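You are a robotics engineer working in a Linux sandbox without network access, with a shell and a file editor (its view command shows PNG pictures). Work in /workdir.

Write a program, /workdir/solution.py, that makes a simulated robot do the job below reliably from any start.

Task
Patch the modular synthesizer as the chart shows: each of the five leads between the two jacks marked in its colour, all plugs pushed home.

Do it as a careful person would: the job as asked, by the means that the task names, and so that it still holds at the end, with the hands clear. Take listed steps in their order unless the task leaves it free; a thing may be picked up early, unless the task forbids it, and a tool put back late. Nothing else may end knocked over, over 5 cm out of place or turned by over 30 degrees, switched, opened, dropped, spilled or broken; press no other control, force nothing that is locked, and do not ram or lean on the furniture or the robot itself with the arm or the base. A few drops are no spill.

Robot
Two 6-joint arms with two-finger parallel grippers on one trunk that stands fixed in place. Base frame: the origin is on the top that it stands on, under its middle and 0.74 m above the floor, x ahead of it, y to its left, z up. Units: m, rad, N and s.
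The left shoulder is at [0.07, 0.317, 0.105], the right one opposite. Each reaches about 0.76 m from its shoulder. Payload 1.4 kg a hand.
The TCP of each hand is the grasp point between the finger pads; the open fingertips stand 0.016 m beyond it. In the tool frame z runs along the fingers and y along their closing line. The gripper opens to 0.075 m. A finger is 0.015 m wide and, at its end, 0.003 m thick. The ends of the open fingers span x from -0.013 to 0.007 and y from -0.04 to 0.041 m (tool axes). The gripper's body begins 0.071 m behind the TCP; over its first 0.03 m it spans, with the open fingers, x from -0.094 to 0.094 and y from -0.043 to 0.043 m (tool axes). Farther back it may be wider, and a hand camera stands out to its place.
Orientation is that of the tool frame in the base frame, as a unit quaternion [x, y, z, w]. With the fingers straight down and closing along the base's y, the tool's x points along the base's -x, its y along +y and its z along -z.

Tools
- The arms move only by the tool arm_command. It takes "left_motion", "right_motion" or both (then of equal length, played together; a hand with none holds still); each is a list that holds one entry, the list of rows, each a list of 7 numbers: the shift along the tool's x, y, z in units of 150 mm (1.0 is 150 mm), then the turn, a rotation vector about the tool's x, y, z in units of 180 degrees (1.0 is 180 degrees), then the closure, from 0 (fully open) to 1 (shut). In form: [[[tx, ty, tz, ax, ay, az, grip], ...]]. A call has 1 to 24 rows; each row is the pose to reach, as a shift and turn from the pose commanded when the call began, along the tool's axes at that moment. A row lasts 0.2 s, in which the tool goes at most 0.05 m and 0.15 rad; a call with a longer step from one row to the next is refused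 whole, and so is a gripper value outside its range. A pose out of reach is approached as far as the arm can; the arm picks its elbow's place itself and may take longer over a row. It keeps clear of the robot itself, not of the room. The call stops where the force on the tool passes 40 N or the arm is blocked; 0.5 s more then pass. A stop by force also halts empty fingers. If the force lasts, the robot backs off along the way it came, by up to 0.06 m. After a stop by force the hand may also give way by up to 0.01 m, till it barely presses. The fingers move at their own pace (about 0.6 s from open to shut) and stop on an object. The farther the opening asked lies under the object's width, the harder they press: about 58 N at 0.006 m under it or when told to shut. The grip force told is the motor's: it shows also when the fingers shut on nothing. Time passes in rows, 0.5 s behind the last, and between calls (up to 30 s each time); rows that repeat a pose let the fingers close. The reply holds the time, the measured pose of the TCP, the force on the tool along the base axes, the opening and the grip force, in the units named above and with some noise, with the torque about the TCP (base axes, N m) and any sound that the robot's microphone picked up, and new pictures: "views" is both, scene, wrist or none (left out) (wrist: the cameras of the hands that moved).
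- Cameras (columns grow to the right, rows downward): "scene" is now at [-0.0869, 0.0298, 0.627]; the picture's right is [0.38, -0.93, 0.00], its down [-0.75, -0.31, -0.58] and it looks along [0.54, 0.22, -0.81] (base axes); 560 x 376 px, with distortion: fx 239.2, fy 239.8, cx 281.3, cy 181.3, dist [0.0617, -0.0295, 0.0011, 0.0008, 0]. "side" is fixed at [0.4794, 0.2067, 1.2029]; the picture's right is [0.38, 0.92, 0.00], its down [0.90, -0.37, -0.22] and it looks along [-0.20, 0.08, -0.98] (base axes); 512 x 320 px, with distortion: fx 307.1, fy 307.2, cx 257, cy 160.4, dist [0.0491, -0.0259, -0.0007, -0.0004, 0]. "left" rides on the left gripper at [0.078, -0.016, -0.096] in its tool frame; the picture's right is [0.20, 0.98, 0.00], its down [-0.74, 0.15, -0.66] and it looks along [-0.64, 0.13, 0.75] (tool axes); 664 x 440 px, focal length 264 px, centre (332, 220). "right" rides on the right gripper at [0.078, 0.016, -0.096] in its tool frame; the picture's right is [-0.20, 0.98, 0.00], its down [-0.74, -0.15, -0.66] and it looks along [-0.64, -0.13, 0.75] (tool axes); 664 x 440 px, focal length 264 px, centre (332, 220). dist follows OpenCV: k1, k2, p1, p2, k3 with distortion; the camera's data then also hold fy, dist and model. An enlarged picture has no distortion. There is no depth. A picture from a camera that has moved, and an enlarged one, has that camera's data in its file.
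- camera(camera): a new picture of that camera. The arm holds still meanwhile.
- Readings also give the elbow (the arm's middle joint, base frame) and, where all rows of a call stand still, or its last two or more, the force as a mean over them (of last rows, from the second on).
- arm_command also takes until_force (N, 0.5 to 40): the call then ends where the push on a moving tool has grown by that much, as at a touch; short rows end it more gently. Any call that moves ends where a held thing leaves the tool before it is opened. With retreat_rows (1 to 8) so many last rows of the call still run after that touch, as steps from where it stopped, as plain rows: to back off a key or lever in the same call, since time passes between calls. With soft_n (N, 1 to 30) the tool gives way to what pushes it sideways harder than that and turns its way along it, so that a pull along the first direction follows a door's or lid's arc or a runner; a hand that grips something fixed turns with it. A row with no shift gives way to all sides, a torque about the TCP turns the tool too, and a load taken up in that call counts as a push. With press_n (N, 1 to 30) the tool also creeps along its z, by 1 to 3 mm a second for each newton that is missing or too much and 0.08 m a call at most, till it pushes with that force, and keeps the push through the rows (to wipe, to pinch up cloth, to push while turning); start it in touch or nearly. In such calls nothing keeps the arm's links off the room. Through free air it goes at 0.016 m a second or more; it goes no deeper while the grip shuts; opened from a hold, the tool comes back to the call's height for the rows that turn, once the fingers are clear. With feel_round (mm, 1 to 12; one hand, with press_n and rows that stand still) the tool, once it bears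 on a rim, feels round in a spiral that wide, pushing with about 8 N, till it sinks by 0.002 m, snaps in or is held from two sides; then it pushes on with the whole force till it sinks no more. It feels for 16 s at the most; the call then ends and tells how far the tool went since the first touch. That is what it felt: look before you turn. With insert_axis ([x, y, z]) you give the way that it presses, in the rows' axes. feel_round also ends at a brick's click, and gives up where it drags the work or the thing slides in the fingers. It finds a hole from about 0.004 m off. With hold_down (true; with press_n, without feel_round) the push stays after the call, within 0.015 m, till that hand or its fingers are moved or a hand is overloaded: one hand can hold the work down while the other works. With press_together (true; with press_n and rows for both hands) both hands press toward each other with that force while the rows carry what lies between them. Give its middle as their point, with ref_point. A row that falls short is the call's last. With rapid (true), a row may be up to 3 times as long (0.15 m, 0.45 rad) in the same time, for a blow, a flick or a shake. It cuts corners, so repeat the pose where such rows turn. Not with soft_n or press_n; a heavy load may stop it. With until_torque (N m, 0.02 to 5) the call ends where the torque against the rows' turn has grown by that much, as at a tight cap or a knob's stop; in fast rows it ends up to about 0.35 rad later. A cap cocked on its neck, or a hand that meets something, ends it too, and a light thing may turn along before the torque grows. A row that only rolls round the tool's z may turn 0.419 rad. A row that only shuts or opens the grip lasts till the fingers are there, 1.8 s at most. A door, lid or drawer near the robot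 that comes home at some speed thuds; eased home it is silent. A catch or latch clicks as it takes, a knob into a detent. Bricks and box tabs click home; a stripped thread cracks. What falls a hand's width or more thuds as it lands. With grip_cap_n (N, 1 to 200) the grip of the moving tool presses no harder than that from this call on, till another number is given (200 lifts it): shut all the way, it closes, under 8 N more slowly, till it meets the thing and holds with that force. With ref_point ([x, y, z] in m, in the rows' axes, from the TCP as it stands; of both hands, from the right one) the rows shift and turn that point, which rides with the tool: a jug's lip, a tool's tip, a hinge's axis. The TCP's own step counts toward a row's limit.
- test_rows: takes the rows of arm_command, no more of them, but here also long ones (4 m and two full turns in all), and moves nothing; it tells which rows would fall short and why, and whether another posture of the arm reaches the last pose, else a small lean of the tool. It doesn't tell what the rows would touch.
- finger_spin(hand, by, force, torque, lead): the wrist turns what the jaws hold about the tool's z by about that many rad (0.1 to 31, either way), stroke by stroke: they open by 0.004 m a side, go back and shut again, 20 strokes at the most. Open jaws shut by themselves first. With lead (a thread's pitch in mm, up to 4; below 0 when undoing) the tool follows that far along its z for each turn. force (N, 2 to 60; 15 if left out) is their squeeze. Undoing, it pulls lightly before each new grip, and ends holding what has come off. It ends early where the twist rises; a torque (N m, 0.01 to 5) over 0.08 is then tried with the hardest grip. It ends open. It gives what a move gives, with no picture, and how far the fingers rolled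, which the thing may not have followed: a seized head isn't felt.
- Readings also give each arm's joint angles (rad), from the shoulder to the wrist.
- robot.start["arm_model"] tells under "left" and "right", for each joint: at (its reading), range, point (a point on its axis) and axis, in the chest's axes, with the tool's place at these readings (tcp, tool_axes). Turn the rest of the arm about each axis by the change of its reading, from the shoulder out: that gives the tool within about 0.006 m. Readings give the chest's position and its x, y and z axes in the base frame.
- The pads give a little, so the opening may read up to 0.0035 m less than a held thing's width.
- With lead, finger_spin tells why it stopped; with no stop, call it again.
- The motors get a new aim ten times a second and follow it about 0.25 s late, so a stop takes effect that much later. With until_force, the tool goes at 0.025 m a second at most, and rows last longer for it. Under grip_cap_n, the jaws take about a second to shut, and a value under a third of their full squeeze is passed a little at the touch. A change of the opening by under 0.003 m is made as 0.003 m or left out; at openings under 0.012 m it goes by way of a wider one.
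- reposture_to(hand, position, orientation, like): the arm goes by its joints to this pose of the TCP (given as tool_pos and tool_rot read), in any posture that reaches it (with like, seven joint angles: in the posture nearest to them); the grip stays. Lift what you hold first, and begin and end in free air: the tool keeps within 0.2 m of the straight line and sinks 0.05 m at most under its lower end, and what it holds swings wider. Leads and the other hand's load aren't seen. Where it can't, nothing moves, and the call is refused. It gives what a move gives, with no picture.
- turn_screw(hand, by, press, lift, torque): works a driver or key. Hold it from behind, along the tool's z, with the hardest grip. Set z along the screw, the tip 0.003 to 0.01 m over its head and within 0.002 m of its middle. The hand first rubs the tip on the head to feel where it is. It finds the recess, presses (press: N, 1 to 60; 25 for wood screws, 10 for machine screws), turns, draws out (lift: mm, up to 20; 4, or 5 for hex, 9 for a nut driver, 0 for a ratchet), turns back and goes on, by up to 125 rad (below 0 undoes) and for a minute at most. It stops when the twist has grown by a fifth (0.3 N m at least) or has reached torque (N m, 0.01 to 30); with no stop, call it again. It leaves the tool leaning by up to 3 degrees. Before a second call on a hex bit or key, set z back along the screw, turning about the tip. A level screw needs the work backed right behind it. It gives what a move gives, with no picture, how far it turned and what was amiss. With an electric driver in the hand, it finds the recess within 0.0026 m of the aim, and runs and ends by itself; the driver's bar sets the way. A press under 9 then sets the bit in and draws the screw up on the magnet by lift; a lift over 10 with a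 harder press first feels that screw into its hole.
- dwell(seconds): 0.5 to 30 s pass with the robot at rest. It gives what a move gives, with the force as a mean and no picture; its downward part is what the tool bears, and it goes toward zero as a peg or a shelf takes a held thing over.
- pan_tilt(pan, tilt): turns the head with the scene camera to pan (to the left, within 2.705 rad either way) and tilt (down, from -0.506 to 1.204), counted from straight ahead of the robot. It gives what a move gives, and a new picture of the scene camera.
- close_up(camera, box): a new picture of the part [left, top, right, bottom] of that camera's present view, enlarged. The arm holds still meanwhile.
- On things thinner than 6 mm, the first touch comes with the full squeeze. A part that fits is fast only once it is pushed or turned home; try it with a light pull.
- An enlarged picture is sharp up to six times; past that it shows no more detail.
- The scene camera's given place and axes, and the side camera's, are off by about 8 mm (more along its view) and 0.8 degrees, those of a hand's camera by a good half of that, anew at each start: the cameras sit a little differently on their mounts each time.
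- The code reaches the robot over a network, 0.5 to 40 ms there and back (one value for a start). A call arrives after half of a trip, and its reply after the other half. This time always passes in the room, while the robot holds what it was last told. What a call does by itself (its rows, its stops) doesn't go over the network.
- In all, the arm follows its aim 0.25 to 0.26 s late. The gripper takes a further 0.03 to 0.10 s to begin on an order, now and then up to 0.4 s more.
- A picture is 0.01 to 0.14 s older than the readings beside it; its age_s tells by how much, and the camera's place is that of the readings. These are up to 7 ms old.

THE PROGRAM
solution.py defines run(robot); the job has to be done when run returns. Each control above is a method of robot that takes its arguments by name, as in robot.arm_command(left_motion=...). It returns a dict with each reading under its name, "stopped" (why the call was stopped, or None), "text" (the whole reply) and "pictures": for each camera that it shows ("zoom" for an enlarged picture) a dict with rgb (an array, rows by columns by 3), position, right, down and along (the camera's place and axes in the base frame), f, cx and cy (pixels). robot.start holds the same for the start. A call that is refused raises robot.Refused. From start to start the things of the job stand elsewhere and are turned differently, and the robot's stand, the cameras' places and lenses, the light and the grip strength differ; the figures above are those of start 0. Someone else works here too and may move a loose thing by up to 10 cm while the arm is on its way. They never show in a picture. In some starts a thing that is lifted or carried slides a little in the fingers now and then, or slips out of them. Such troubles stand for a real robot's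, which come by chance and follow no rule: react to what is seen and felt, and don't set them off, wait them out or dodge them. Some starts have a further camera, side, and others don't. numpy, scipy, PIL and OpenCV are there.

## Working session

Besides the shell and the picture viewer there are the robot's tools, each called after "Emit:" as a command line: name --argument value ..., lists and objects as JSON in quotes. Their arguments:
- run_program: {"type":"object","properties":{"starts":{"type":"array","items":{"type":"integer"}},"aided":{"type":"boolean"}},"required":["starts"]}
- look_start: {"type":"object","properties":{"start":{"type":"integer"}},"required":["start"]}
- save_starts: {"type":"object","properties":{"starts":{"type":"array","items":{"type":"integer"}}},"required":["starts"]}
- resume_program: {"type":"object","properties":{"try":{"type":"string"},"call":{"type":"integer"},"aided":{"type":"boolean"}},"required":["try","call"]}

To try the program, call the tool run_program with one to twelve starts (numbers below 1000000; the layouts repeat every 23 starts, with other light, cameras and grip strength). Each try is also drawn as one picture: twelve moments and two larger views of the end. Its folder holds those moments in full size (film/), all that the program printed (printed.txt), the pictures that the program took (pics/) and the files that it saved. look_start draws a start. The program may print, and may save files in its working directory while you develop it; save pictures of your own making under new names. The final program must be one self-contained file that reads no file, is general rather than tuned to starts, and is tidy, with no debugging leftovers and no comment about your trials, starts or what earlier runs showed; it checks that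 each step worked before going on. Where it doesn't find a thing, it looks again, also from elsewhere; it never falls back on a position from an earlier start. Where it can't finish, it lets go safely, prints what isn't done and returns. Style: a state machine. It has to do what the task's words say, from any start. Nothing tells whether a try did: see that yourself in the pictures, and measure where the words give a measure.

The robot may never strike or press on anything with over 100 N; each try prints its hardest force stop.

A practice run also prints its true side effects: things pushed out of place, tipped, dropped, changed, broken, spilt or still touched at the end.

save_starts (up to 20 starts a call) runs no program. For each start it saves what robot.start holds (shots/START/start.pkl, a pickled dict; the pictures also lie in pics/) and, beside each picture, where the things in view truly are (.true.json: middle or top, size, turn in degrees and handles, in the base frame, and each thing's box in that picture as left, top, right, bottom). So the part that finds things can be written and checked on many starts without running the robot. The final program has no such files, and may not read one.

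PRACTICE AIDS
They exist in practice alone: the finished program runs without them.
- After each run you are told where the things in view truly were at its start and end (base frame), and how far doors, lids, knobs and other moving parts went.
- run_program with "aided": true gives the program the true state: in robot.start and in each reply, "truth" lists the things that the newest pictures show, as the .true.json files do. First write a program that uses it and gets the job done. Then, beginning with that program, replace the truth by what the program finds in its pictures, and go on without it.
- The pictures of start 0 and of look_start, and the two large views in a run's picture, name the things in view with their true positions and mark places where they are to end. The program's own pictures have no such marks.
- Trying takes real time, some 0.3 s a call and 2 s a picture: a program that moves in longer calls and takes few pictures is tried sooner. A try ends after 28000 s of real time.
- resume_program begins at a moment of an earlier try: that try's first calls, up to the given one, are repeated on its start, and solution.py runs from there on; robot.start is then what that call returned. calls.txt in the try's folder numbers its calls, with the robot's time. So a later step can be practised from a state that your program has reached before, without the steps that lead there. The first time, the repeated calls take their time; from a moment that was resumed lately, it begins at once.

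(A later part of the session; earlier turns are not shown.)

```bash
cd /workdir && sed -n 286,440p src/h_job.py
```

```text
        self.go_to_rest()
        for aside, radius in ((0.0, 0.26), (0.0, 0.36), (0.13, 0.3), (-0.13, 0.3)):
            view, guess = self.head.look([0.28, 0.26 + aside, 0.09], radius), Pose([0.21, 0.26 + aside, PANEL_Z], np.eye(3))
            panel, seen = fit_panel(view, search_panel(view, guess, JACKS, 0.13, 0.25), JACKS, 0.01)
            reading = read_chart(view, panel) if len(seen) >= 13 else None
            if reading:
                sight = panel.p - view.pose.p
                self.head_panel, self.room.panel = panel, Pose(panel.p, exp_rot(UP * bearing(panel.R[:, 0])))
                self.room.chart, self.marked = reading
                self.room.shift(sight * (PANEL_Z - panel.p[2]) / sight[2])
                return self.choose_lead
            self.travel(self.left, post(self.left, 1.75, 0.42, 0.14, 20))
        return self.finish

    def choose_lead(self):
        if not self.marked:
            return self.survey
        self.tries.clear()
        leads = [colour for colour in ORDER
                 if self.hitches[colour] < MOST_HITCHES and not self.home.issuperset(self.marked[colour])]
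        if self.in_doubt or not leads and not self.inspected:
            return self.inspect
        if not leads:
            return self.finish
        self.colour, self.inspected = min(leads, key=lambda colour: self.hitches[colour] // 5), False
        self.jack = next((jack for jack in self.seated_ends() if jack not in self.home), None)
        return self.revisit if self.jack else self.search

    def search(self):
        self.attempt("find the plug", 6)
        for view, centre, half in self.views():
            if self.choose_grip(self.room.loose_plugs(view, self.colour, centre, half)[:2], self.room):
                self.clutter = self.room.clutter(view, self.colour)
                return self.approach
        self.hitches[self.colour] += 2
        raise Hitch("no plug found that can be taken")

    def approach(self):
        """Come over the plug, and choose the grip anew by what the hand sees there."""
        self.attempt("reach the plug", 10)
        before, place = self.grip, self.grip.plug.middle
        arm = self.arm = before.arm
        self.make_way(arm)
        arm.jaws = WORK_OPENING
        self.travel(arm, hover_pose(arm, before.pose))
        view = arm.look(place, 1.5)
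        arm.calibrate(view)
        plugs = self.room.loose_plugs(view, self.colour, place, 0.09, before.plug)[:2]
        if not (plugs and self.choose_grip(plugs, self.room_near(arm, plugs[0].middle), view)):
            self.shunned_rots.append(before.pose.R)
            return self.search
        return self.close_in if self.grip.is_near(before) else self.approach

    def close_in(self):
        """Come down to just over the plug, and look once more."""
        arm, plug = self.arm, self.grip.plug
        arm.jaws = self.grip.opening
        arm.go(backed(self.grip.pose, LOW))
        plugs = self.room.loose_plugs(arm.look(plug.middle, 2.0), self.colour, plug.middle, 0.04, plug)
        misses = [np.linalg.norm(seen.middle - plug.middle) + 0.02 * np.linalg.norm(seen.axis - plug.axis) for seen in plugs]
        if plugs and min(misses) < 0.02:
            self.grip = self.grip.renewed(self.room, plugs[np.argmin(misses)])
        elif plugs and plugs[0].score > plug.score - 0.1 and self.choose_grip(plugs[:1], self.room):
            arm.go(hover_pose(arm, arm.aim.shifted(LOW * arm.aim.R[:, 2])))
            return self.approach
        arm.go(backed(self.grip.pose, LOW))
        arm.go(arm.corrected(backed(self.grip.pose, LOW)))
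        return self.take

    def take(self):
        arm, grip, self.snags, self.farther, self.spot = self.arm, self.grip, 0, np.zeros(3), None
        way_up = [backed(grip.pose, LOW), hover_pose(arm, grip.pose)]
        self.pinch(grip, min(2 * self.tries[arm.side, grip.at], 4) if grip.afloat(self.room) else 5)
        if not self.holding():
            self.tries[arm.side, grip.at] += 1
            self.shunned_rots.append(grip.pose.R)
            arm.set_jaws(max(grip.opening, arm.opening + 0.006))
            arm.follow(way_up)
            return self.approach
        self.held = plug_in_hand(self.colour, pitch_in_hand(grip.plug.moved(grip.pose.inverse())), PINCH, grip.at)
        seated, self.shunned_rots = self.seated_ends(), []
        end = self.room.jack_point(seated[0], PLUG_LENGTH - SHAFT_LENGTH) if seated else grip.plug.point(0.15)
        self.cord = Cord(arm.kin, arm.aim, end, bool(seated), wrap(bearing(-grip.plug.axis) - bearing(end - arm.aim.p)))
        self.proceed(arm, way_up)
        return self.choose_jack if grip.to_insert else self.lay_down

    def lay_down(self):
        """Put the held plug on the table, where the left hand can take it afresh."""
        self.attempt("move the plug", 4)
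        arm = self.arm
        drop = best_drop(self.room, arm, self.held, self.cord, self.clutter, self.cord_in_front())
        if drop is None:
            raise Hitch("no place to lay the plug")
        plug = self.held.moved(drop)
        self.travel(arm, hover_pose(arm, drop))
        self.whereabouts[self.colour] = plug.middle
        arm.follow([backed(drop, LOW), drop], step=0.012)
        arm.set_jaws(WORK_OPENING)
        self.held = None
        arm.follow([backed(drop, LOW), hover_pose(arm, drop)])
        if self.in_doubt:
            return self.lift_clear
        self.make_way(self.left)
        plug = Plug(self.colour, plug.middle * [1, 1, 0] + UP * BARREL_RADIUS, heading(bearing(plug.axis)), 1.0)
        return self.approach if self.choose_grip([plug], self.room) else self.search

    def choose_jack(self):
        """The first plug of a lead goes where it leaves the second one near the case, with cord to spare."""
        side = np.sign(self.room.panel.into(self.grip.plug.middle)[1])
        free = [jack for jack in self.marked[self.colour] if jack not in self.room.seated]
        self.jack = min(free, key=lambda jack: abs(CASE_Y - side * jack_place(jack)[1] - 0.11))
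        self.measure_held()
        return self.turn_plug

    def turn_plug(self):
        """Swing the plug in the fingers, against a side of the case, till it points along them."""
        arm, room, swings = self.left, self.room, self.tries["turn the plug"]
        inwards = -heading(arm.kin.outward(room.jack_point(self.jack)))
        panel = self.panel if self.tries["meet the jack"] else room.panel.shifted(0.008 * inwards)
        wanted = np.radians(np.interp(arm.kin.radius(panel.out(jack_place(self.jack))), [0.09, 0.145], [0, 7]))
        if -0.25 < pitch_in_hand(self.held) < 0.5:
            ideal = plug_in_hand(self.colour, wanted, pinch_on(self.held), np.linalg.norm(self.held.tip - pinch_on(self.held)))
            cost, self.stance = best_stance(room, arm, panel, self.held, self.cord, self.jack)
            if cost < best_stance(room, arm, panel, ideal, self.cord, self.jack)[0] + 0.4 * (swings + 1):
                return self.carry
        if swings > self.tries["jammed"] and pitch_in_hand(self.held) > 0.4:
            self.tries["jammed"] = swings
            return self.lay_down
        self.attempt("turn the plug", 5)
        pivot = best_pivot(room, arm, self.held, self.cord, wanted, self.clutter, self.shunned_spots)
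        if pivot is None:
            raise Hitch("no room to turn the plug")
        self.travel(arm, pivot.pose(0, -0.022))
        arm.set_jaws(0.0, grip_cap_n=2)
        with suppress(Hitch):
            self.swing(self.meet_case(pivot, wanted), wanted)
        arm.set_jaws(0.0, hold=1, grip_cap_n=200)
        self.spot, retreats = pivot.spot, [arm.aim.shifted(-pivot.push * (arm.lag(pivot.push) + back)) for back in (0.07, 0.05, 0.025)]
        arm.go(next((pose for pose in retreats[:-1] if room.overhang(arm, pivot.pose(1)) and room.clearance(arm, pose, 0.014) > 0.01
                     and self.cord.moved(pose).strain(self.held) < 0.005), retreats[-1]), step=0.015)
        self.measure_held()
        if pitch_in_hand(self.held) < -0.25:
            self.shunned_spots.append(pivot.spot)
        return self.turn_plug

    def carry(self):
        """Bring the plug over its jack; where the loop could fall against the arm's foot, with the cord turned away from it."""
        arm, room = self.left, self.room
        self.panel, height = room.panel, 0.06 if room.seated else 0.035
        if self.cord.fixed and not self.tries["meet the jack"] and sum(jack_place(jack)[0] for jack in self.marked[self.colour]) < 0:
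            side = np.sign(room.panel.into(arm.pose.p)[1] - jack_place(self.jack)[1])
            for jack, facing in (((2 - 2 * side, 2), 75), (self.jack, 105)):
                R = hand_rot(arm.kin.outward(room.jack_point(jack)) - side * np.radians(facing))
                self.travel(arm, arm.kin.eased(upright_pose(room.panel, self.held, R, jack, height), 0.03))
        self.travel(arm, arm.kin.eased(upright_pose(room.panel, self.held, self.stance, self.jack, height), 0.03))
```

```bash
cd /workdir && cat src/g_plan.py
```

```text
# ------------------------------------------------------------------ choosing grips and places

WORK_OPENING, REGRIP_OPENING, HOVER, LOW = 0.033, 0.024, 0.065, 0.022
MOST_PITCH, LAST_SLANT, MOST_TIPPED = np.radians([104, 14, 13])
ENTRY_DEPTH, ENTRY_FORCE, FULL_FORCE, MOST_FORCE, CORD_FORCE = 0.012, 9.0, 30.0, 37.0, 12.0


def tightness(gap):
    """The cost of coming near to things."""
    return 40 * np.maximum(0.015 - gap, 0)


def shunning(rots, shunned):
    """The cost of orientations that are like those which did not work."""
    return 0.5 * sum(turn_between(rots, R) < 0.4 for R in shunned)


def backed(pose, distance):
    """The pose drawn back along the fingers."""
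    return pose.shifted(-distance * pose.R[:, 2])


class Grip:
    """How the hand of `arm` takes a plug, `at` a distance behind its tip; `gaps` are those to the two open pads.

    With `to_insert`, the plug is to be swung along the fingers and put in; otherwise it is only to be moved.
    """

    def __init__(self, arm, plug, at, gaps, to_insert, pose=None):
        self.arm, self.plug, self.at, self.gaps, self.to_insert, self.pose = arm, plug, at, gaps, to_insert, pose
        self.point, self.radius = plug.point(at), RADIUS_AT[at]
        self.opening = 2 * self.radius + sum(gaps)

    def afloat(self, room):
        """Whether the lead hangs so high there that the fingers need not go down to what is under it."""
        return self.point[2] - room.level_at(self.point) > (0.022 if abs(self.plug.axis[2]) > 0.35 else 0.04)

    def places(self, room, rots):
        """For each orientation, the tool's place with the lead between the pads and, unless it is afloat, the fingertips down."""
        places = self.point - rots @ (PINCH + [0, (self.gaps[0] - self.gaps[1]) / 2, 0])
        if self.afloat(room):
            return places + 0.004 * rots[:, :, 2]
        corners = [(FINGER_END[k] + [0, self.radius + 0.001, 0]) * [1, side, 1] for k in range(3) for side in (-1, 1)]
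        sunk = max(room.level_at(self.point), self.point[2] - 0.011) - places[:, 2] - (rots[:, 2] @ np.transpose(corners)).min(axis=1)
        return places - (sunk / np.maximum(-rots[:, 2, 2], 0.5))[:, None] * rots[:, :, 2]

    def renewed(self, room, plug):
        """The same grip on the plug as it is seen now."""
        grip = Grip(self.arm, plug, self.at, self.gaps, self.to_insert)
        grip.pose = Pose(grip.places(room, self.pose.R[None])[0], self.pose.R)
        return grip

    def is_near(self, other):
        return self.arm is other.arm and turn_between(self.pose.R, other.pose.R) < 0.6 \
            and np.linalg.norm(self.pose.p - other.pose.p) < 0.06

    def litter_cost(self, litter, rots):
        """The cost of other leads' parts that lie under the fingers or between them."""
        x, y = (rots[:, :, k] @ (litter - self.point).T for k in (0, 1))
        low, high = self.radius + np.array(self.gaps) + 0.004
        return np.minimum(0.06 * np.sum((np.abs(x) < 0.012) & (y > -low) & (y < high), axis=1), 4.0)


def pad_gaps(at):
    """The ways to open the fingers round a part of a lead, each with its cost: wide, narrow, or close on one side."""
    wide = WORK_OPENING / 2 - RADIUS_AT[at]
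    return [((wide, wide), 0.0), ((0.005, 0.005), 0.4), ((0.0015, 0.009), 0.7), ((0.009, 0.0015), 0.7)]


def hover_pose(arm, pose):
    """From where a grip's pose is approached: back along the fingers, tipped as far as the reach demands."""
    return arm.kin.eased(backed(pose, HOVER)) or backed(pose, LOW)


def grip_room(room, arm, pose, opening):
    """The least gap on the way down to a grip's pose."""
    if arm.kin.slack(pose) < 0.04 or arm.kin.slack(backed(pose, LOW)) < 0.02:
        return -1.0
    gap = room.clearance(arm, pose, opening, touching=True)
    if gap < 0:
        return gap
    return min(gap, *(room.clearance(arm, *stage, touching=True) for stage in
                      ((pose, 0.004), (backed(pose, LOW), opening), (hover_pose(arm, pose), opening))))


GRIP_ROTS = np.array([exp_rot(heading(facing) * roll) @ hand_rot(facing, lean)
                      for facing in np.radians(np.arange(0, 360, 8)) for lean in np.radians(np.arange(-40, 31, 8))
                      for roll in np.radians(np.arange(-32, 33, 8))])


def best_grip(room, grip, forwards=0.0, present=None, shunned=(), litter=(), limit=np.inf):
    """The cost and tool pose of the best way to make a grip, if there is one that costs less than `limit`.

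    `forwards` is the cost of having the tip of a plug to insert on the camera's side. The hand's orientation
    stays near the `present` one and away from those `shunned`, and the fingers keep off the `litter`.
    """
    arm, axis = grip.arm, grip.plug.axis
    rots = exp_rot(UP * bearing(axis)) @ GRIP_ROTS
    x, y, z = (axis @ rots).T
    skew, pitch, roll = np.abs(np.arcsin(np.clip(y, -1, 1))), np.arctan2(x, z), np.abs(np.arcsin(rots[:, 2, 1]))
    end_on = np.abs(rots @ unit(backed(Pose(PINCH, np.eye(3)), -2 * LOW).p - arm.mount.p) @ axis)
    costs = 1.0 * skew + 2.5 * skew ** 2 + (0.4 if grip.afloat(room) else 1.0) * (1.2 * roll + 2 * roll ** 2) \
        + 0.3 * np.abs(np.arcsin(rots[:, 2, 0])) + 12 * np.maximum(end_on - 0.87, 0) + np.where(skew > 0.55, np.inf, 0)
    if grip.to_insert:
        costs += 0.6 * np.maximum(np.abs(pitch) - 1.25, 0) + 0.2 * (pitch < -0.2) + forwards * (pitch > 0.4) \
            + np.where(np.abs(pitch) > MOST_PITCH, np.inf, 0)
    if present is not None:
        costs += 0.3 * turn_between(rots, present)
    costs += shunning(rots, shunned)
    rots, costs = rots[costs < limit], costs[costs < limit]
    if len(litter):
        costs += grip.litter_cost(litter, rots)
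    places, (spheres, radii) = grip.places(room, rots), hand_spheres(arm, Pose(0 * UP, np.eye(3)), grip.opening)
    points = places[:, None] + np.swapaxes(rots @ spheres.T, 1, 2)
    gaps = (np.minimum(room.distance(points), room.case_distance(points) + BRUSH * (radii < 0.006)) - radii)
    gaps = gaps[:, 8 * bool(room.level_at(grip.point)):].min(axis=1)
    bounds, best = costs + np.where(gaps > 0, tightness(gaps), np.inf), (limit, None)
    for k in np.argsort(bounds):
        if bounds[k] >= best[0]:
            break
        pose = Pose(places[k], rots[k])
        gap = grip_room(room, arm, pose, grip.opening)
        if gap > 0:
            best = cheapest([best, (costs[k] + tightness(gap) + 2 * max(0.12 - arm.kin.slack(backed(pose, LOW)), 0), pose)])
    return best


def best_drop(room, arm, held, cord, clutter, outwards):
    """The tool pose that lays a held plug on the table, at a free place that the left hand reaches with ease.

    With `outwards`, the plug points away from that arm, whose hand can then take it with the cord on the camera's side.
    """
    left, now = room.arms[0], held.moved(arm.pose)
    places, rots = [], []
    for x in np.arange(-0.06, 0.13, 0.02):
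        for y in np.outer([-1, 1], CASE_Y + np.arange(0.06, 0.19, 0.02)).ravel():
            place = room.panel.out([x, y, -PANEL_Z])
            cost = 1.5 * np.linalg.norm(place - now.middle) + 2 * (abs(y) - CASE_Y) \
                + 8 * max(abs(left.kin.radius(place) - 0.31) - 0.05, 0)
            cost += 20 * cord.fixed * max(np.linalg.norm(place - cord.end) - 0.7 * CORD_LENGTH, 0)
            if len(clutter):
                cost += 20 * max(0.055 - np.linalg.norm(clutter - place, axis=1).min(), 0)
            places.append((cost, place))
    for facing in bearing(arm.pose.R[:, 0]) + np.radians(np.arange(0, 360, 15)):
        for lean in np.radians(np.arange(-40, 31, 10)):
            R = hand_rot(facing, lean)
            rots.append((0.35 * turn_between(R, arm.pose.R) + 1.5 * abs((R @ held.axis)[2]), R))
    costs = np.add.outer([cost for cost, _ in places], [cost for cost, _ in rots])
    pointing = np.array([bearing(R @ held.axis) for _, R in rots])
    for row, (_, place) in zip(costs, places):
        row += 0.6 * cord.fixed * np.abs(wrap(pointing - bearing(place - cord.end))) \
            + 3 * outwards * np.maximum(np.abs(wrap(pointing - left.kin.outward(place))) - 1.5, 0)
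    best = (np.inf, None)
    for i, j in zip(*np.unravel_index(np.argsort(costs, axis=None)[:6000], costs.shape)):
        if costs[i, j] >= best[0]:
            break
        R = rots[j][1]
        drop = Pose(places[i][1] - R @ held.middle, R)
        lowest = min(drop.out([held.tip, held.point(PLUG_LENGTH)])[:, 2].min() - 0.003, -BARREL_RADIUS,
                     drop.out(FINGER_END)[:, 2].min() - 0.001)
        drop = drop.shifted(-UP * lowest)
        gap = grip_room(room, arm, drop, WORK_OPENING) - BRUSH
        if gap > 0.003:
            ends = drop.out([held.tip, held.point(PLUG_LENGTH + 0.02)])
            cost = costs[i, j] + 30 * max(0.012 - gap, 0) + 30 * max(0.025 - room.case_distance(ends).min(), 0) \
                + 20 * cord.moved(drop).strain(held)
            best = cheapest([best, (cost, drop)])
    return best[1]


def lookout(room, arm, spot, earlier):
    """A pose with a clear view of the table round a spot, from elsewhere than the `earlier` eyes."""
    around = spot * [1, 1, 0] + grid(*[np.linspace(-0.08, 0.08, 7)] * 2).reshape(-1, 3)
    around = around[room.case_distance(around) > 0.005]
    sight, options = arm.mount.R @ unit([0, -0.2, 1]), []
    for facing, lean, distance in product(np.radians(np.arange(0, 360, 15)), np.radians(np.arange(-36, 37, 12)), (0.26, 0.33)):
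        R = hand_rot(facing, lean)
        eye = spot - distance * R @ sight
        pose = Pose(eye - R @ arm.mount.p, R)
        cost = 2 * (1 + (R @ sight)[2]) + distance + 0.5 * np.linalg.norm(pose.p - arm.aim.p) \
            + 0.1 * abs(arm.kin.facing(pose) - arm.kin.facing(arm.aim)) + 5 * max(0.12 - pose.p[2], 0) \
            + sum(8 * max(0.12 - np.linalg.norm(eye - other), 0) for other in earlier)
        options.append((cost + 3 * (1 - room.in_sight(eye, around, 0).sum() / max(len(around), 1)), pose))
    for _, pose in sorted(options, key=lambda option: option[0]):
        if arm.kin.slack(pose) > 0.1 and room.clearance(arm, pose, arm.jaws) > 0.025 \
                and room.cord_distance(hand_spheres(arm, pose, arm.jaws)[0]).min() > 0.01:
            return pose
    return None


class Pivot:
    """A swing of a lightly held plug about its tip, which bears on a side of the case, till it is nearly upright.

    The hand pushes along `push`. Slants of the plug and leans of the fingers are counted towards it.
    """

    def __init__(self, held, wanted, spot, push, first_lean, sign=None):
        self.pinch, self.push = pinch_on(held), push
        self.length = np.linalg.norm(held.tip - self.pinch)
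        self.spot = spot + UP * np.clip(0.082 - self.length, 0.031, 0.042)
        self.sign = sign or np.sign(pitch_in_hand(held) - wanted)
        self.leans = first_lean, LAST_SLANT - self.sign * wanted
        self.slant = self.sign * pitch_in_hand(held) + first_lean

    def pose(self, share, beyond=0.0):
        """The tool pose after a share of the swing, pushed on by `beyond`."""
        slant = np.interp(share, [0, 0.8], [max(self.slant, LAST_SLANT), LAST_SLANT])
        R = hand_rot(bearing(self.sign * self.push), self.sign * np.interp(share, [0.4, 1], self.leans))
        pinch = self.spot + self.length * (UP * np.cos(slant) - self.push * np.sin(slant))
        return Pose(pinch + beyond * self.push - R @ self.pinch, R)


def best_pivot(room, arm, held, cord, wanted, clutter, shunned):
    """The best way to swing a held plug to the pitch `wanted`, off the `shunned` spots; None if there is no room for it."""
    faces = [([x, side * (CASE_Y + 0.003)], [0, -side], 2 * abs(x - 0.04)) for side in (-1, 1) for x in np.arange(-0.04, 0.11, 0.02)]
    faces += [([CASE_X[0] - 0.003, y], [1, 0], 0.8 - 0.5 * cord.fixed) for y in np.outer([-1, 1], [0.10, 0.12, 0.135]).ravel()]
    options = []
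    for (place, inwards, cost), skew, lean in product(faces, np.radians(np.arange(-36, 37, 9)), np.radians(np.arange(-30, 21, 10))):
        pivot = Pivot(held, wanted, room.panel.out([*place, -PANEL_Z]), exp_rot(UP * skew) @ room.panel.R @ [*inwards, 0], lean)
        start = pivot.pose(0, -0.022)
        trailing = cord.moved(start)
        if LAST_SLANT < pivot.slant < 1.5 and trailing.strain(held) < 0.025:
            cost += 1.2 * max(pivot.slant - 0.95, 0) + 0.5 * abs(lean - pivot.leans[1]) + 0.5 * abs(skew) + skew ** 2 \
                + 2 * np.linalg.norm(start.p - arm.pose.p) + 25 * trailing.strain(held) + 0.15 * max(abs(trailing.winding) - np.pi, 0)
            cost += 0.5 * sum(np.linalg.norm((spot - pivot.spot)[:2]) < 0.03 for spot in shunned) \
                + 1.2 * room.overhang(arm, pivot.pose(1))
            cost += 0.6 * np.any(np.linalg.norm((clutter - pivot.spot + 0.02 * pivot.push)[:, :2], axis=1) < 0.03)
            options.append((cost, pivot))
    best = (np.inf, None)
    for cost, pivot in sorted(options, key=lambda option: option[0]):
        if cost >= best[0]:
            break
        slack = min(arm.kin.slack(pivot.pose(*at)) for at in ((0, -0.022), (0, 0.015), (1, 0.02), (1, -0.03)))
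        if slack > 0.03:
            gap = min(room.clearance(arm, pivot.pose(*at), 0.014) + extra
                      for *at, extra in ((0, -0.022, 0), (0, 0, 0), (0.4, 0, 0.004), (1, 0, 0.008)))
            if gap > 0:
                best = cheapest([best, (cost + 60 * max(0.014 - gap, 0) + 3 * max(0.1 - slack, 0), pivot)])
    return best[1]


def upright_pose(panel, held, R, jack, height):
    """The tool pose nearest to `R` that holds the plug square to the panel, its tip at a height over a jack."""
    R = least_rot(R @ held.axis, -panel.R[:, 2]) @ R
    return Pose(panel.out(jack_place(jack) + UP * height) - R @ held.tip, R)


def entry_pose(arm, panel, held, R, jack, height):
    """The upright pose, tipped about the plug's tip as little as the reach demands, and by what angle."""
    pose = upright_pose(panel, held, R, jack, height)
    tip, hinge = pose.out(held.tip), np.cross(heading(arm.kin.outward(pose.out(arm.kin.wrist))), UP)
    for angle in np.radians(sorted(np.arange(-7, 36), key=abs)):
        R = exp_rot(hinge * angle) @ pose.R
        if arm.kin.slack(Pose(tip - R @ held.tip, R)) > 0.02:
            return Pose(tip - R @ held.tip, R), abs(angle)
    return pose, np.inf


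def pressing_pose(arm, panel, held, R, jack, depth, force):
    """The command that pushes the held plug straight down a jack, in which it is `depth` deep."""
    return arm.kin.loaded(upright_pose(panel, held, R, jack, -depth), held.middle, -force * panel.R[:, 2])


def press_holds(room, arm, panel, colour, facings, jack):
    """Ways to hold a plug that stands in a jack for pressing it home, as (cost, plug in the hand, orientation).

    `panel` is where the arm reckons the panel to be.
    """
    holds = []
    for facing, pitch in product(facings, np.radians(np.arange(-24, 25, 4))):
        hold = plug_in_hand(colour, pitch, PINCH + [0.001, 0, 0], PINCH_AT + 0.002)
        pose = upright_pose(panel, hold, hand_rot(facing, -pitch), jack, -SHAFT_LENGTH)
        gap = room.as_seen(panel).clearance(arm, pose, REGRIP_OPENING, ignore=jack, reach=-0.1)
        if gap > 0:
            slack = min(arm.kin.slack(pressing_pose(arm, panel, hold, pose.R, jack, SHAFT_LENGTH, FULL_FORCE)),
                        arm.kin.slack(pose.shifted((SHAFT_LENGTH - ENTRY_DEPTH) * UP)) + 0.05)
            cost = 0.8 * abs(pitch) + 60 * max(0.01 - gap, 0) + 6 * max(0.15 - slack, 0) + 20 * max(0.02 - slack, 0)
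            holds.append((cost, hold, pose.R))
    return holds


def best_stance(room, arm, panel, held, cord, jack):
    """The cost and orientation of the hand's best stance for putting the held plug into a jack of the panel."""
    options = []
    for facing in arm.kin.outward(room.jack_point(jack)) + np.radians(np.arange(75, 286, 7)):
        R = hand_rot(facing, -pitch_in_hand(held))
        (above, tipped), (entered, bent) = (entry_pose(arm, panel, held, R, jack, h) for h in (0.004, -ENTRY_DEPTH))
        gap = min(room.as_seen(panel).clearance(arm, pose, REGRIP_OPENING) for pose in (above, entered))
        if gap > 0 and max(tipped, bent) < MOST_TIPPED:
            slack = arm.kin.slack(arm.kin.loaded(entered, held.middle, -ENTRY_FORCE * UP))
            cost = 60 * max(0.012 - gap, 0) + 4 * max(0.12 - slack, 0) + 3 * tipped + 8 * bent
            trailing = cord.moved(above)
            options.append((cost + 0.15 * abs(trailing.winding) + 25 * trailing.strain(held), facing, R))
    best = (np.inf, None)
    for cost, facing, R in sorted(options, key=lambda option: option[0])[:10]:
        holds = press_holds(room, arm, panel, held.colour, [facing], jack) if cost < best[0] else []
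        if holds:
            best = cheapest([best, (cost + cheapest(holds)[0], R)])
    return best
```

```bash
cd /workdir && cat src/f_room.py src/e_arm.py
```

```text
# ------------------------------------------------------------------ keeping clear of things

# The hand as spheres in the tool frame: a finger (x, z, radius) and the body (x, y, z, radius).
FINGER = np.array([(0.004, 0.013, 0.003), (-0.010, 0.013, 0.003), (0.003, -0.003, 0.005), (-0.016, -0.003, 0.005),
                   (0.001, -0.028, 0.009), (-0.030, -0.028, 0.009), (0.000, -0.056, 0.013), (-0.048, -0.054, 0.013),
                   (-0.082, -0.072, 0.012)])
BODY = np.array([(x, y, -0.094, 0.023) for x in (-0.012, -0.070) for y in (-0.022, 0.022)]
                + [(-0.044, 0, -0.125, 0.042), (-0.044, 0, -0.166, 0.038)])
TABLE = (np.array([-0.08, -0.38]), np.array([0.53, 0.95]))
BENCH = (np.array([0.508, -0.2, -1.0]), np.array([2.0, 2.0, 0.135]))
KNOB_ROW, CORD_ZONE, CORD_LENGTH, BRUSH = 0.078, 0.13, 0.36, 0.005


def hand_spheres(arm, pose, opening):
    """Centres and radii of the spheres that cover a hand; the eight at the fingertips come first."""
    fingers = [(x, side * (opening / 2 + r), z, r) for x, z, r in FINGER for side in (-1, 1)]
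    camera = [(*arm.mount.p, 0.017), (*(arm.mount.p + BODY[-2, :3]) / 2, 0.012)]
    spheres = np.r_[fingers, BODY, camera]
    return pose.out(spheres[:, :3]), spheres[:, 3]


class Cord:
    """The cord from a hand at `pose` to the lead's other end, which is `fixed` if that plug is seated.

    `winding` is the angle by which it is wound round the fingers.
    """

    def __init__(self, kin, pose, end, fixed, winding):
        self.kin, self.pose, self.end, self.fixed, self.winding = kin, pose, end, fixed, winding

    def moved(self, pose):
        turn = self.kin.facing(pose) - self.kin.facing(self.pose)
        orbit = wrap(bearing(self.end - pose.p) - bearing(self.end - self.pose.p))
        return Cord(self.kin, pose, self.end, self.fixed, self.winding + turn - orbit)

    def strain(self, held):
        """By how much the cord is drawn out beyond a safe length."""
        plug = held.moved(self.pose)
        way = self.end - plug.point(PLUG_LENGTH)
        bends = np.arccos(np.clip([-plug.axis @ unit(way), -unit(way)[2]], -1, 1))
        wound = max(abs(self.winding) - 1.0 - 2.1 * abs(held.axis[0]), 0)
        needed = np.linalg.norm(way) + 0.018 * np.sum(bends - np.sin(bends)) + 0.03 * wound
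        return self.fixed * max(needed - 0.8 * CORD_LENGTH, 0)


class Room:
    """Where the synthesizer, the chart and the seated plugs are, and how far the arms keep from them."""

    def __init__(self, arms):
        self.arms = arms
        self.panel = self.chart = None
        self.seated = {}

    def as_seen(self, panel):
        """The room, with the synthesizer and the chart moved to where a hand sees the panel."""
        room = copy(self)
        room.panel, room.chart = panel, panel * self.panel.inverse() * self.chart
        return room

    def shift(self, delta):
        self.panel, self.chart = self.panel.shifted(delta), self.chart.shifted(delta)

    def jack_point(self, jack, height=0.0):
        return self.panel.out(jack_place(jack) + UP * height)

    def free_jacks(self):
        return [jack for jack in JACKS if jack not in self.seated]

    def level_at(self, point):
        """The height of what lies under a point."""
        x, y, _ = self.panel.into(point)
        return PANEL_Z if CASE_X[0] < x < CASE_X[1] and abs(y) < CASE_Y and point[2] > PANEL_Z - 0.008 else 0.0

    def chart_distance(self, points):
        return box_distance(self.chart.into(points), [-0.3, -0.216, -0.2], [0.17, 0.216, 0.006])

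    def case_distance(self, points):
        return box_distance(self.panel.into(points), [CASE_X[0], -CASE_Y, -1.0], [CASE_X[1], CASE_Y, 0.002])

    def intrusion(self, plug):
        """How far, and which way, a plug that lies beside the case seems to be inside it."""
        if self.level_at(plug.middle):
            return np.zeros(3)
        ends = np.array([plug.point(SHAFT_LENGTH), plug.point(0.062)])
        normal = unit([(self.case_distance(plug.middle + step) - self.case_distance(plug.middle - step)) * (step[2] == 0)
                       for step in 0.001 * np.eye(3)])
        return -normal * max(BARREL_RADIUS - self.case_distance(ends).min(), 0)

    def cord_distance(self, points):
        """The distance to the space over the panel that the cords of seated plugs may fill."""
        if not self.seated:
            return np.ones(len(points))
        places = np.array([jack_place(jack) for jack in self.seated])
        low, high = places.min(axis=0) - 0.06, places.max(axis=0) + [0.06, 0.06, CORD_ZONE]
        return box_distance(self.panel.into(points), low, high)

    def overhang(self, arm, pose):
        """How nearly the hand's camera is straight over seated plugs, where their cords rise."""
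        offsets = [(self.jack_point(jack) - pose.out(arm.mount.p))[:2] for jack in self.seated]
        return sum(max(1 - np.linalg.norm(offset) / 0.07, 0) for offset in offsets)

    def may_hook(self, arm, pose):
        """Whether the hand's body or camera is so near that the loop of a patched cord could lie over it."""
        points, radii = hand_spheres(arm, pose, 0.0)
        spans = Counter()
        for jack, colour in self.seated.items():
            spans[colour] += np.linalg.norm(points - self.jack_point(jack, 0.045), axis=1)[-8:] - radii[-8:]
        return any(span.min() < CORD_LENGTH + 0.04 for colour, span in spans.items()
                   if list(self.seated.values()).count(colour) == 2)

    def distance(self, points, ignore=None):
        """The distance to the nearest thing that stands on the table or beside it."""
        distances = [box_distance(points, *BENCH), rod_distance(points, 0 * UP, UP) - 0.04]
        if self.panel is not None:
            local = self.panel.into(points)
            knobs = box_distance(local, [KNOB_ROW - 0.011, -0.135, 0], [KNOB_ROW + 0.011, 0.135, 0.015])
            distances += [knobs, self.chart_distance(points)]
            distances += [rod_distance(local, jack_place(jack), jack_place(jack) + 0.04 * UP) - BARREL_RADIUS
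                          for jack in self.seated if jack != ignore]
        return np.min(distances, axis=0)

    def in_sight(self, eye, places, height):
        """Which places lie on the table (height 0) or the panel, with neither chart nor case in front of them."""
        def crosses(frame, low, high):
            a, b = frame.into(eye), frame.into(places)
            share = a[2] / np.where(b[..., 2] == a[2], 1e-9, a[2] - b[..., 2])
            at = (a + share[..., None] * (b - a))[..., :2]
            return (share > 0) & (share < 1.15) & np.all((at > low) & (at < high), axis=-1)

        on_case = crosses(self.panel, [CASE_X[0], -CASE_Y], [CASE_X[1], CASE_Y])
        if height:
            return on_case
        on_table = np.all((places[..., :2] > TABLE[0]) & (places[..., :2] < TABLE[1]), axis=-1)
        return on_table & ~on_case & ~crosses(self.chart, [-0.13, -0.2], [0.16, 0.2])

    def loose_plugs(self, view, colour, centre, half, known=None):
        """The plugs of a colour that lie about within `half` of `centre`, or near a `known` one; the clearest first."""
        def apart(plug, point):
            return np.linalg.norm(np.cross(point - plug.middle, unit(plug.middle - view.pose.p)))

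        plugs = [plug for height in (0.0, PANEL_Z) for plug in
                 lying_plugs(view, colour, centre, half, height, lambda p: self.in_sight(view.pose.p, p, height))]
        if known is not None:
            plugs.append(tracked_plug(view, known, self.level_at(known.middle)))
        standing = [self.jack_point(jack, 0.0175) for jack in self.seated if self.seated[jack] == colour]
        loose = []
        for plug in sorted(plugs, key=lambda p: -p.score):
            if plug.score > 0.45 and self.case_distance(plug.middle) > -0.02 \
                    and all(apart(plug, point) > 0.022 + 0.015 * plug.axis[2] ** 2 for point in standing) \
                    and all(apart(plug, other.middle) > 0.012 for other in loose):
                loose.append(plug)
        return loose

    def clutter(self, view, colour):
        """Places on the table where a picture shows leads of other colours."""
        places = grid(*(np.arange(low, high, 0.004) for low, high in zip(*TABLE)))
        pixels = view.project(places)
        others = sum(member for other, member in colour_maps(view).items() if other != colour)
        return places[(view.sample(others, pixels) > 0.5) & view.inside(pixels) & self.in_sight(view.pose.p, places, 0)]

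    def clearance(self, arm, pose, opening, held=None, touching=False, ignore=None, reach=0.0):
        """The least gap between the arm at this pose and anything else; negative if its slack is less than `reach`.

        `held` is a plug in the tool frame. With `touching`, the fingertips may rest on the table or the panel,
        and brush a side of the case.
        """
        if arm.kin.slack(pose) < reach:
            return -1.0
        _, elbow, fore, wrist = arm.kin.links(arm.kin.joints(pose))
        motor = wrist + 0.072 * unit(np.cross(wrist - fore, np.cross(UP, wrist - arm.kin.base)))
        points, radii = hand_spheres(arm, pose, opening)
        points, radii = np.r_[points, np.linspace(fore, elbow, 5), [motor]], np.r_[radii, np.full(6, 0.037)]
        if held is not None:
            points = np.r_[points, pose.out([held.tip, held.middle, held.point(PLUG_LENGTH)])]
            radii = np.r_[radii, 0.003, BARREL_RADIUS, 0.003]
        ground = points[:, 2].copy() if self.panel is None else np.minimum(points[:, 2], self.case_distance(points))
        if touching:
            ground[:8] = 1.0 if self.level_at(pose.p) else self.case_distance(points[:8]) + BRUSH
        gaps = [ground, self.distance(points, ignore)]
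        for other in self.arms:
            if other is not arm:
                joints = [*other.kin.links(other.kin.joints(other.pose)), other.pose.p]
                gaps += [rod_distance(points, a, b) - 0.08 for a, b in zip(joints, joints[1:])]
        return float((np.min(gaps, axis=0) - radii).min())

    def route(self, arm, goal, held=None, cord=None):
        """Poses that lead from the arm's aim to the goal with the most room, and the least gap on the way."""
        kin, start = arm.kin, arm.kin.eased(arm.aim, 0.0) or arm.pose

        def raised(pose, height, reach):
            offset = (pose.p - kin.base) * [1, 1, 0]
            p = kin.base + unit(offset) * np.clip(np.linalg.norm(offset), 0.2 * (reach < 1), reach)
            return kin.eased(Pose(p + UP * max(height, pose.p[2]), pose.R), 0.07)

        options = [[]]
        for height in (0.11, 0.16, 0.21, 0.27):
            first, last = raised(start, height, 1.0), raised(goal, height, 1.0)
            options += [[first], [first, last], [first, raised(start, height, 0.27), raised(goal, height, 0.27), last]]
        best = (np.inf, None, -1.0)
        for vias in options:
            if all(via is not None for via in vias):
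                path = kin.sweep([start, *vias, goal])
                cost, least, trailing = 0.0, np.inf, cord
                for before, pose in zip([start] + path, path):
                    points, radii = hand_spheres(arm, pose, arm.jaws)
                    swept = np.linalg.norm(points - hand_spheres(arm, before, arm.jaws)[0], axis=1)
                    gap = max(self.clearance(arm, pose, arm.jaws, held), -0.05)
                    among_cords = np.clip(1 - (self.cord_distance(points) - radii) / 0.02, 0, 2)
                    trailing = trailing and trailing.moved(pose)
                    taut = trailing.strain(held) if trailing else 0.0
                    tight = 600 * max(0.025 - gap, 0) + 8000 * max(0.008 - gap, 0)
                    cost += swept.max() * (1 + tight + 400 * taut) + 6 * (swept * among_cords).max()
                    least = min(least, gap)
                    if cost > best[0]:
                        break
                else:
                    best = (cost, path, least)
        return best[1:]


# ------------------------------------------------------------------ the arms

FULL_OPENING = 0.075
# The joints' stiffness in N m/rad, and by what share the links bend beyond what the joints read.
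JOINT_STIFFNESS, UNREAD_FLEX = np.array([80.0, 80.0, 80.0, 10.0, 10.0, 10.0]), 0.3
# The spheres (x, y, z, radius) round the left hand that the robot keeps off its own arm.
GUARD_SPHERES = np.array([(0.0744, -0.0194, -0.1431, 0.0572), (-0.029, 0.0, -0.0484, 0.0859)])
# Changes that may bring a pose within reach, the least first: a tilt and a shift outwards, and a twist.
EASINGS = sorted(product(np.radians(np.arange(0, 61, 3)), np.arange(0, 0.07, 0.01), (0.0, -0.15, 0.15)),
                 key=lambda change: change[0] + 12 * change[1] + 4 * abs(change[2]))


class Hitch(Exception):
    """A step did not work out."""


class Snag(Hitch):
    """Something holds back the hand of the arm that is given."""


class Kinematics:
    """Closed-form kinematics of one arm, from the model that the robot gives."""

    def __init__(self, start, side):
        model, used = start["arm_model"][side], [0, 1, 3, 4, 5, 6]
        chest = Pose(start["chest position"], np.transpose(start["chest axes"]))
        self.level = np.array([0, 0, np.pi / 2, 0, np.pi / 2, 0])
        self.range = np.array(model["range"])[used]
        chain, points, axes = chest, [], []
        for k, angle in zip(used, self.level):
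            point, axis = np.array(model["point"][k]), unit(model["axis"][k])
            points.append(chain.out(point))
            axes.append(chain.R @ axis)
            R = exp_rot(axis * (angle - model["at"][k]))
            chain = chain * Pose(point - R @ point, R)
        tool = chain * Pose(model["tcp"], Rotation.from_matrix(np.transpose(model["tool_axes"])).as_matrix())
        wrist = np.array([points[4][0], points[4][1], points[5][2]])
        self.base, self.wrist, self.tool_R = points[0] * [1, 1, 0], tool.into(wrist), tool.R
        self.shoulder = (points[1] - self.base)[[0, 2]]
        self.upper, self.fore = (points[2] - points[1])[[0, 2]], (points[3] - points[2])[[0, 2]]
        self.link = wrist[0] - points[3][0]
        self.signs = np.sign([axes[0][2], 1, 1, 1, axes[4][2], axes[5][0]])
        self.guard = GUARD_SPHERES * [1, 1 if side == "left" else -1, 1, 1]

    def outward(self, point):
        return bearing(np.asarray(point) - self.base)

    def facing(self, pose):
        """The bearing of the hand's camera side, counted without a jump over the wrist's whole range."""
        outward = self.outward(pose.out(self.wrist))
        return outward + (bearing(pose.R[:, 0]) - outward) % (2 * np.pi)

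    def radius(self, point):
        return float(np.hypot(*(point - self.base)[:2]))

    def joints(self, pose):
        """The joint angles for a tool pose, limits not applied; the arm is stretched towards one that is too far."""
        wrist = pose.out(self.wrist) - self.base
        turn = bearing(wrist)
        c, s = np.cos(turn), np.sin(turn)
        R = np.array([[c, s, 0], [-s, c, 0], [0, 0, 1]]) @ pose.R @ self.tool_R.T
        pitch, yaw = np.arctan2(-R[2, 0], R[0, 0]), np.arcsin(np.clip(R[1, 0], -1, 1))
        roll = np.arctan2(-R[1, 2], R[1, 1])
        reach = np.array([np.hypot(*wrist[:2]), wrist[2]]) - self.shoulder \
            - self.link * np.array([np.cos(pitch), -np.sin(pitch)])
        a, b = np.hypot(*self.upper), np.hypot(*self.fore)
        d = np.clip(np.hypot(*reach), abs(a - b) + 0.001, a + b - 0.001)
        reach = d * unit(reach)
        upper = np.arctan2(reach[0], reach[1]) - np.arccos((a * a + d * d - b * b) / (2 * a * d))
        rest = reach - a * np.array([np.sin(upper), np.cos(upper)])
        fore = np.arctan2(rest[0], rest[1]) - np.arctan2(*self.fore)
        upper -= np.arctan2(*self.upper)
        return self.level + self.signs * [turn, upper, fore - upper, pitch - fore, yaw, roll]

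    def links(self, q):
        """The places of shoulder, elbow, the forearm's end and the wrist at these joint angles."""
        turn, *bends = (self.signs * (q - self.level))[:4]
        points = [self.shoulder]
        for (x, z), angle in zip((self.upper, self.fore, (self.link, 0.0)), np.cumsum(bends)):
            c, s = np.cos(angle), np.sin(angle)
            points.append(points[-1] + [c * x + s * z, c * z - s * x])
        return self.base + np.array(points) @ [heading(turn), UP]

    def tool(self, q):
        a = self.signs * (q - self.level)
        R = Rotation.from_euler("ZYZ", [a[0], a[1:4].sum(), a[4]]).as_matrix() @ exp_rot([a[5], 0, 0]) @ self.tool_R
        return Pose(self.links(q)[-1] - R @ self.wrist, R)

    def sweep(self, corners):
        """Poses a few centimetres apart that lead through the corners, by even turns of the joints."""
        joints, path = [self.joints(pose) for pose in corners], []
        for a, b in zip(joints, joints[1:]):
            n = int(np.abs((b - a) * [3, 3, 3, 2, 2, 1]).max() / 0.2) + 1
            path += [self.tool(a + (b - a) * k / n) for k in range(1, n + 1)]
        return path[:-1] + corners[-1:]

    def slack(self, pose):
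        """How far a pose is within reach: rad to a joint's limit, or tenths of a metre to the arm's own body."""
        q = self.joints(pose)
        slack = min((q - self.range[:, 0]).min(), (self.range[:, 1] - q).min())
        if slack < -0.2:
            return float(slack)
        centres, (shoulder, elbow, _, wrist) = pose.out(self.guard[:, :3]), self.links(q)
        if np.linalg.norm(wrist - pose.out(self.wrist)) > 1e-4:
            return -1.0
        gaps = np.minimum(rod_distance(centres, self.base, self.base + 0.075 * UP) - 0.05,
                          rod_distance(centres, shoulder, elbow) - 0.0202) - self.guard[:, 3]
        return float(min(slack, 10 * gaps.min()))

    def eased(self, pose, slack=0.05):
        """The pose, changed as little as it takes to reach it; None if nothing helps."""
        out = heading(self.outward(pose.out(self.wrist)))
        for tilt, shift, twist in EASINGS:
            eased = Pose(pose.p + shift * out, exp_rot(np.cross(out, UP) * tilt) @ pose.R @ exp_rot(UP * twist))
            if self.slack(eased) > slack:
                return eased
        return None

    def loaded(self, pose, point, force):
        """The command under which the soft joints keep the tool at `pose` while its `point` pushes with `force`."""
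        q = self.joints(pose)
        torque = np.array([(self.tool(q + dq).out(point) - pose.out(point)) @ force for dq in 1e-5 * np.eye(6)]) / 1e-5
        return self.tool(q + (1 + UNREAD_FLEX) * torque / JOINT_STIFFNESS)


class Arm:
    """One arm with its hand camera.

    `aim` is the commanded tool pose and `pose` the measured one; `snapped` is set when a plug is heard to snap home.
    `mount` is the camera's pose in the tool frame.
    """

    def __init__(self, robot, side):
        self.robot, self.side = robot, side
        self.kin = Kinematics(robot.start, side)
        self.absorb(robot.start)
        self.aim, self.jaws, self.snapped = self.pose, FULL_OPENING, False
        pictures = robot.start["pictures"]
        self.lens = View((pictures if side in pictures else robot.camera(camera=side)["pictures"])[side])
        self.mount, self.calibrated = self.pose.inverse() * self.lens.pose, False
        self.calibrate(self.lens)

    def calibrate(self, view):
        """Unless it is done, correct the camera's place, and a view's with it, by where that view shows the open fingers."""
        view.pose = self.mount
        offset = None if self.calibrated else fingers_offset(view, self.opening)
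        if offset is not None:
            self.mount, self.calibrated = self.mount.shifted(-offset), True
        view.pose = self.pose * self.mount

    def absorb(self, reply):
        side = self.side
        self.reply = reply
        self.pose = Pose(reply[side + "_tool_pos"], Rotation.from_quat(reply[side + "_tool_rot"]).as_matrix())
        self.opening, self.force = reply[side + "_opening"], float(np.linalg.norm(reply[side + "_contact_force"]))

    def motion(self, poses):
        closure = float(np.clip(1 - self.jaws / FULL_OPENING, 0, 1))
        steps = [self.aim.inverse() * pose for pose in poses]
        return {self.side + "_motion": [[[*map(float, s.p / 0.15), *map(float, log_rot(s.R) / np.pi), closure]
                                         for s in steps]]}

    def reaches(self, poses):
        return "fall short" not in self.robot.test_rows(**self.motion(poses))["text"]

    def follow(self, poses, step=0.025, turn=0.1, hold=0, **options):
        """Go through the poses on straight lines, in rows of at most `step` and `turn`."""
        rows, last = [], self.aim
        for pose in poses:
            shift, twist = pose.p - last.p, log_rot(last.R.T @ pose.R)
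            n = max(1, int(np.ceil(max(np.linalg.norm(shift) / step, np.linalg.norm(twist) / turn))))
            rows += [Pose(last.p + shift * k / n, last.R @ exp_rot(twist * k / n)) for k in range(1, n + 1)]
            last = pose
        rows += [last] * hold
        for k in range(0, len(rows), 24):
            self.absorb(self.robot.arm_command(**self.motion(rows[k:k + 24]), **options))
            self.aim, text = rows[k:k + 24][-1], self.reply["text"]
            self.snapped |= "snap" in text
            if "commanded pose is now the measured" in text:
                reason = self.reply["stopped"]
                self.settle()
                raise Hitch(reason)
            if "out of reach" in text:
                self.settle()
                break

    def settle(self):
        """Command the pose that the arm has, after a call that left its command somewhere else."""
        reply, side, self.aim = self.reply, self.side, self.pose
        with suppress(self.robot.Refused):
            self.absorb(self.robot.reposture_to(hand=side, position=reply[side + "_tool_pos"],
                                                orientation=reply[side + "_tool_rot"], like=reply[side + "_joint angles"]))

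    def go(self, pose, **options):
        self.follow([pose], **options)

    def shift(self, delta, **options):
        self.go(self.aim.shifted(delta), **options)

    def corrected(self, target):
        """The command, moved by what the measured pose lacks of the target."""
        lag = self.aim.p - self.pose.p
        return Pose(target.p + unit(lag) * min(np.linalg.norm(lag), 0.012), target.R @ self.pose.R.T @ self.aim.R)

    def lag(self, direction, point=np.zeros(3)):
        """How far a point of the tool trails its command."""
        return float((self.aim.out(point) - self.pose.out(point)) @ direction)

    def bear(self, rest, point, way, ahead, force):
        """Exert a force along `way` at a point of the tool that is `ahead` of the command `rest`; tells how far it is then."""
        self.go(self.kin.loaded(rest.shifted(way * ahead), point, force * way), step=0.004, turn=0.04)
        return (self.pose.out(point) - rest.out(point)) @ way - UNREAD_FLEX * self.lag(way, point)

    def set_jaws(self, opening, **options):
        self.jaws = opening
        self.go(self.aim, **options)

    def look(self, centre=None, zoom=1.0):
        """A picture of the hand camera, enlarged about a point if one is given."""
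        self.lens.pose = self.pose * self.mount
        if centre is None:
            view = View(self.robot.camera(camera=self.side)["pictures"][self.side])
        else:
            view = enlarge(self.robot, self.side, self.lens, centre, zoom)
        view.pose = self.lens.pose
        return view


def enlarge(robot, camera, lens, centre, zoom):
    half = lens.size / (2.0 * zoom)
    middle = np.clip(lens.project(centre), half, lens.size - half)
    box = [float(v) for v in np.r_[middle - half, middle + half]]
    return View(robot.close_up(camera=camera, box=box)["pictures"]["zoom"])


class Head:
    """The scene camera on its pan and tilt mount."""

    def __init__(self, robot):
        self.robot = robot
        self.lens = View(robot.start["pictures"]["scene"])

    def look(self, centre, radius):
        """An undistorted picture of what lies within `radius` of a point; turns the head if it has to."""
        sight = np.asarray(centre) - self.lens.pose.p
        half = self.lens.f * radius / np.linalg.norm(sight)
        if not self.lens.inside(self.lens.project(centre), min(1.3 * half, 0.4 * self.lens.size[1])):
            tilt = min(np.arctan2(-sight[2], np.hypot(*sight[:2])), 1.2)
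            self.lens = View(self.robot.pan_tilt(pan=bearing(sight), tilt=float(tilt))["pictures"]["scene"])
        return enlarge(self.robot, "scene", self.lens, centre, max(self.lens.size[1] / (2 * half), 1.05))
```

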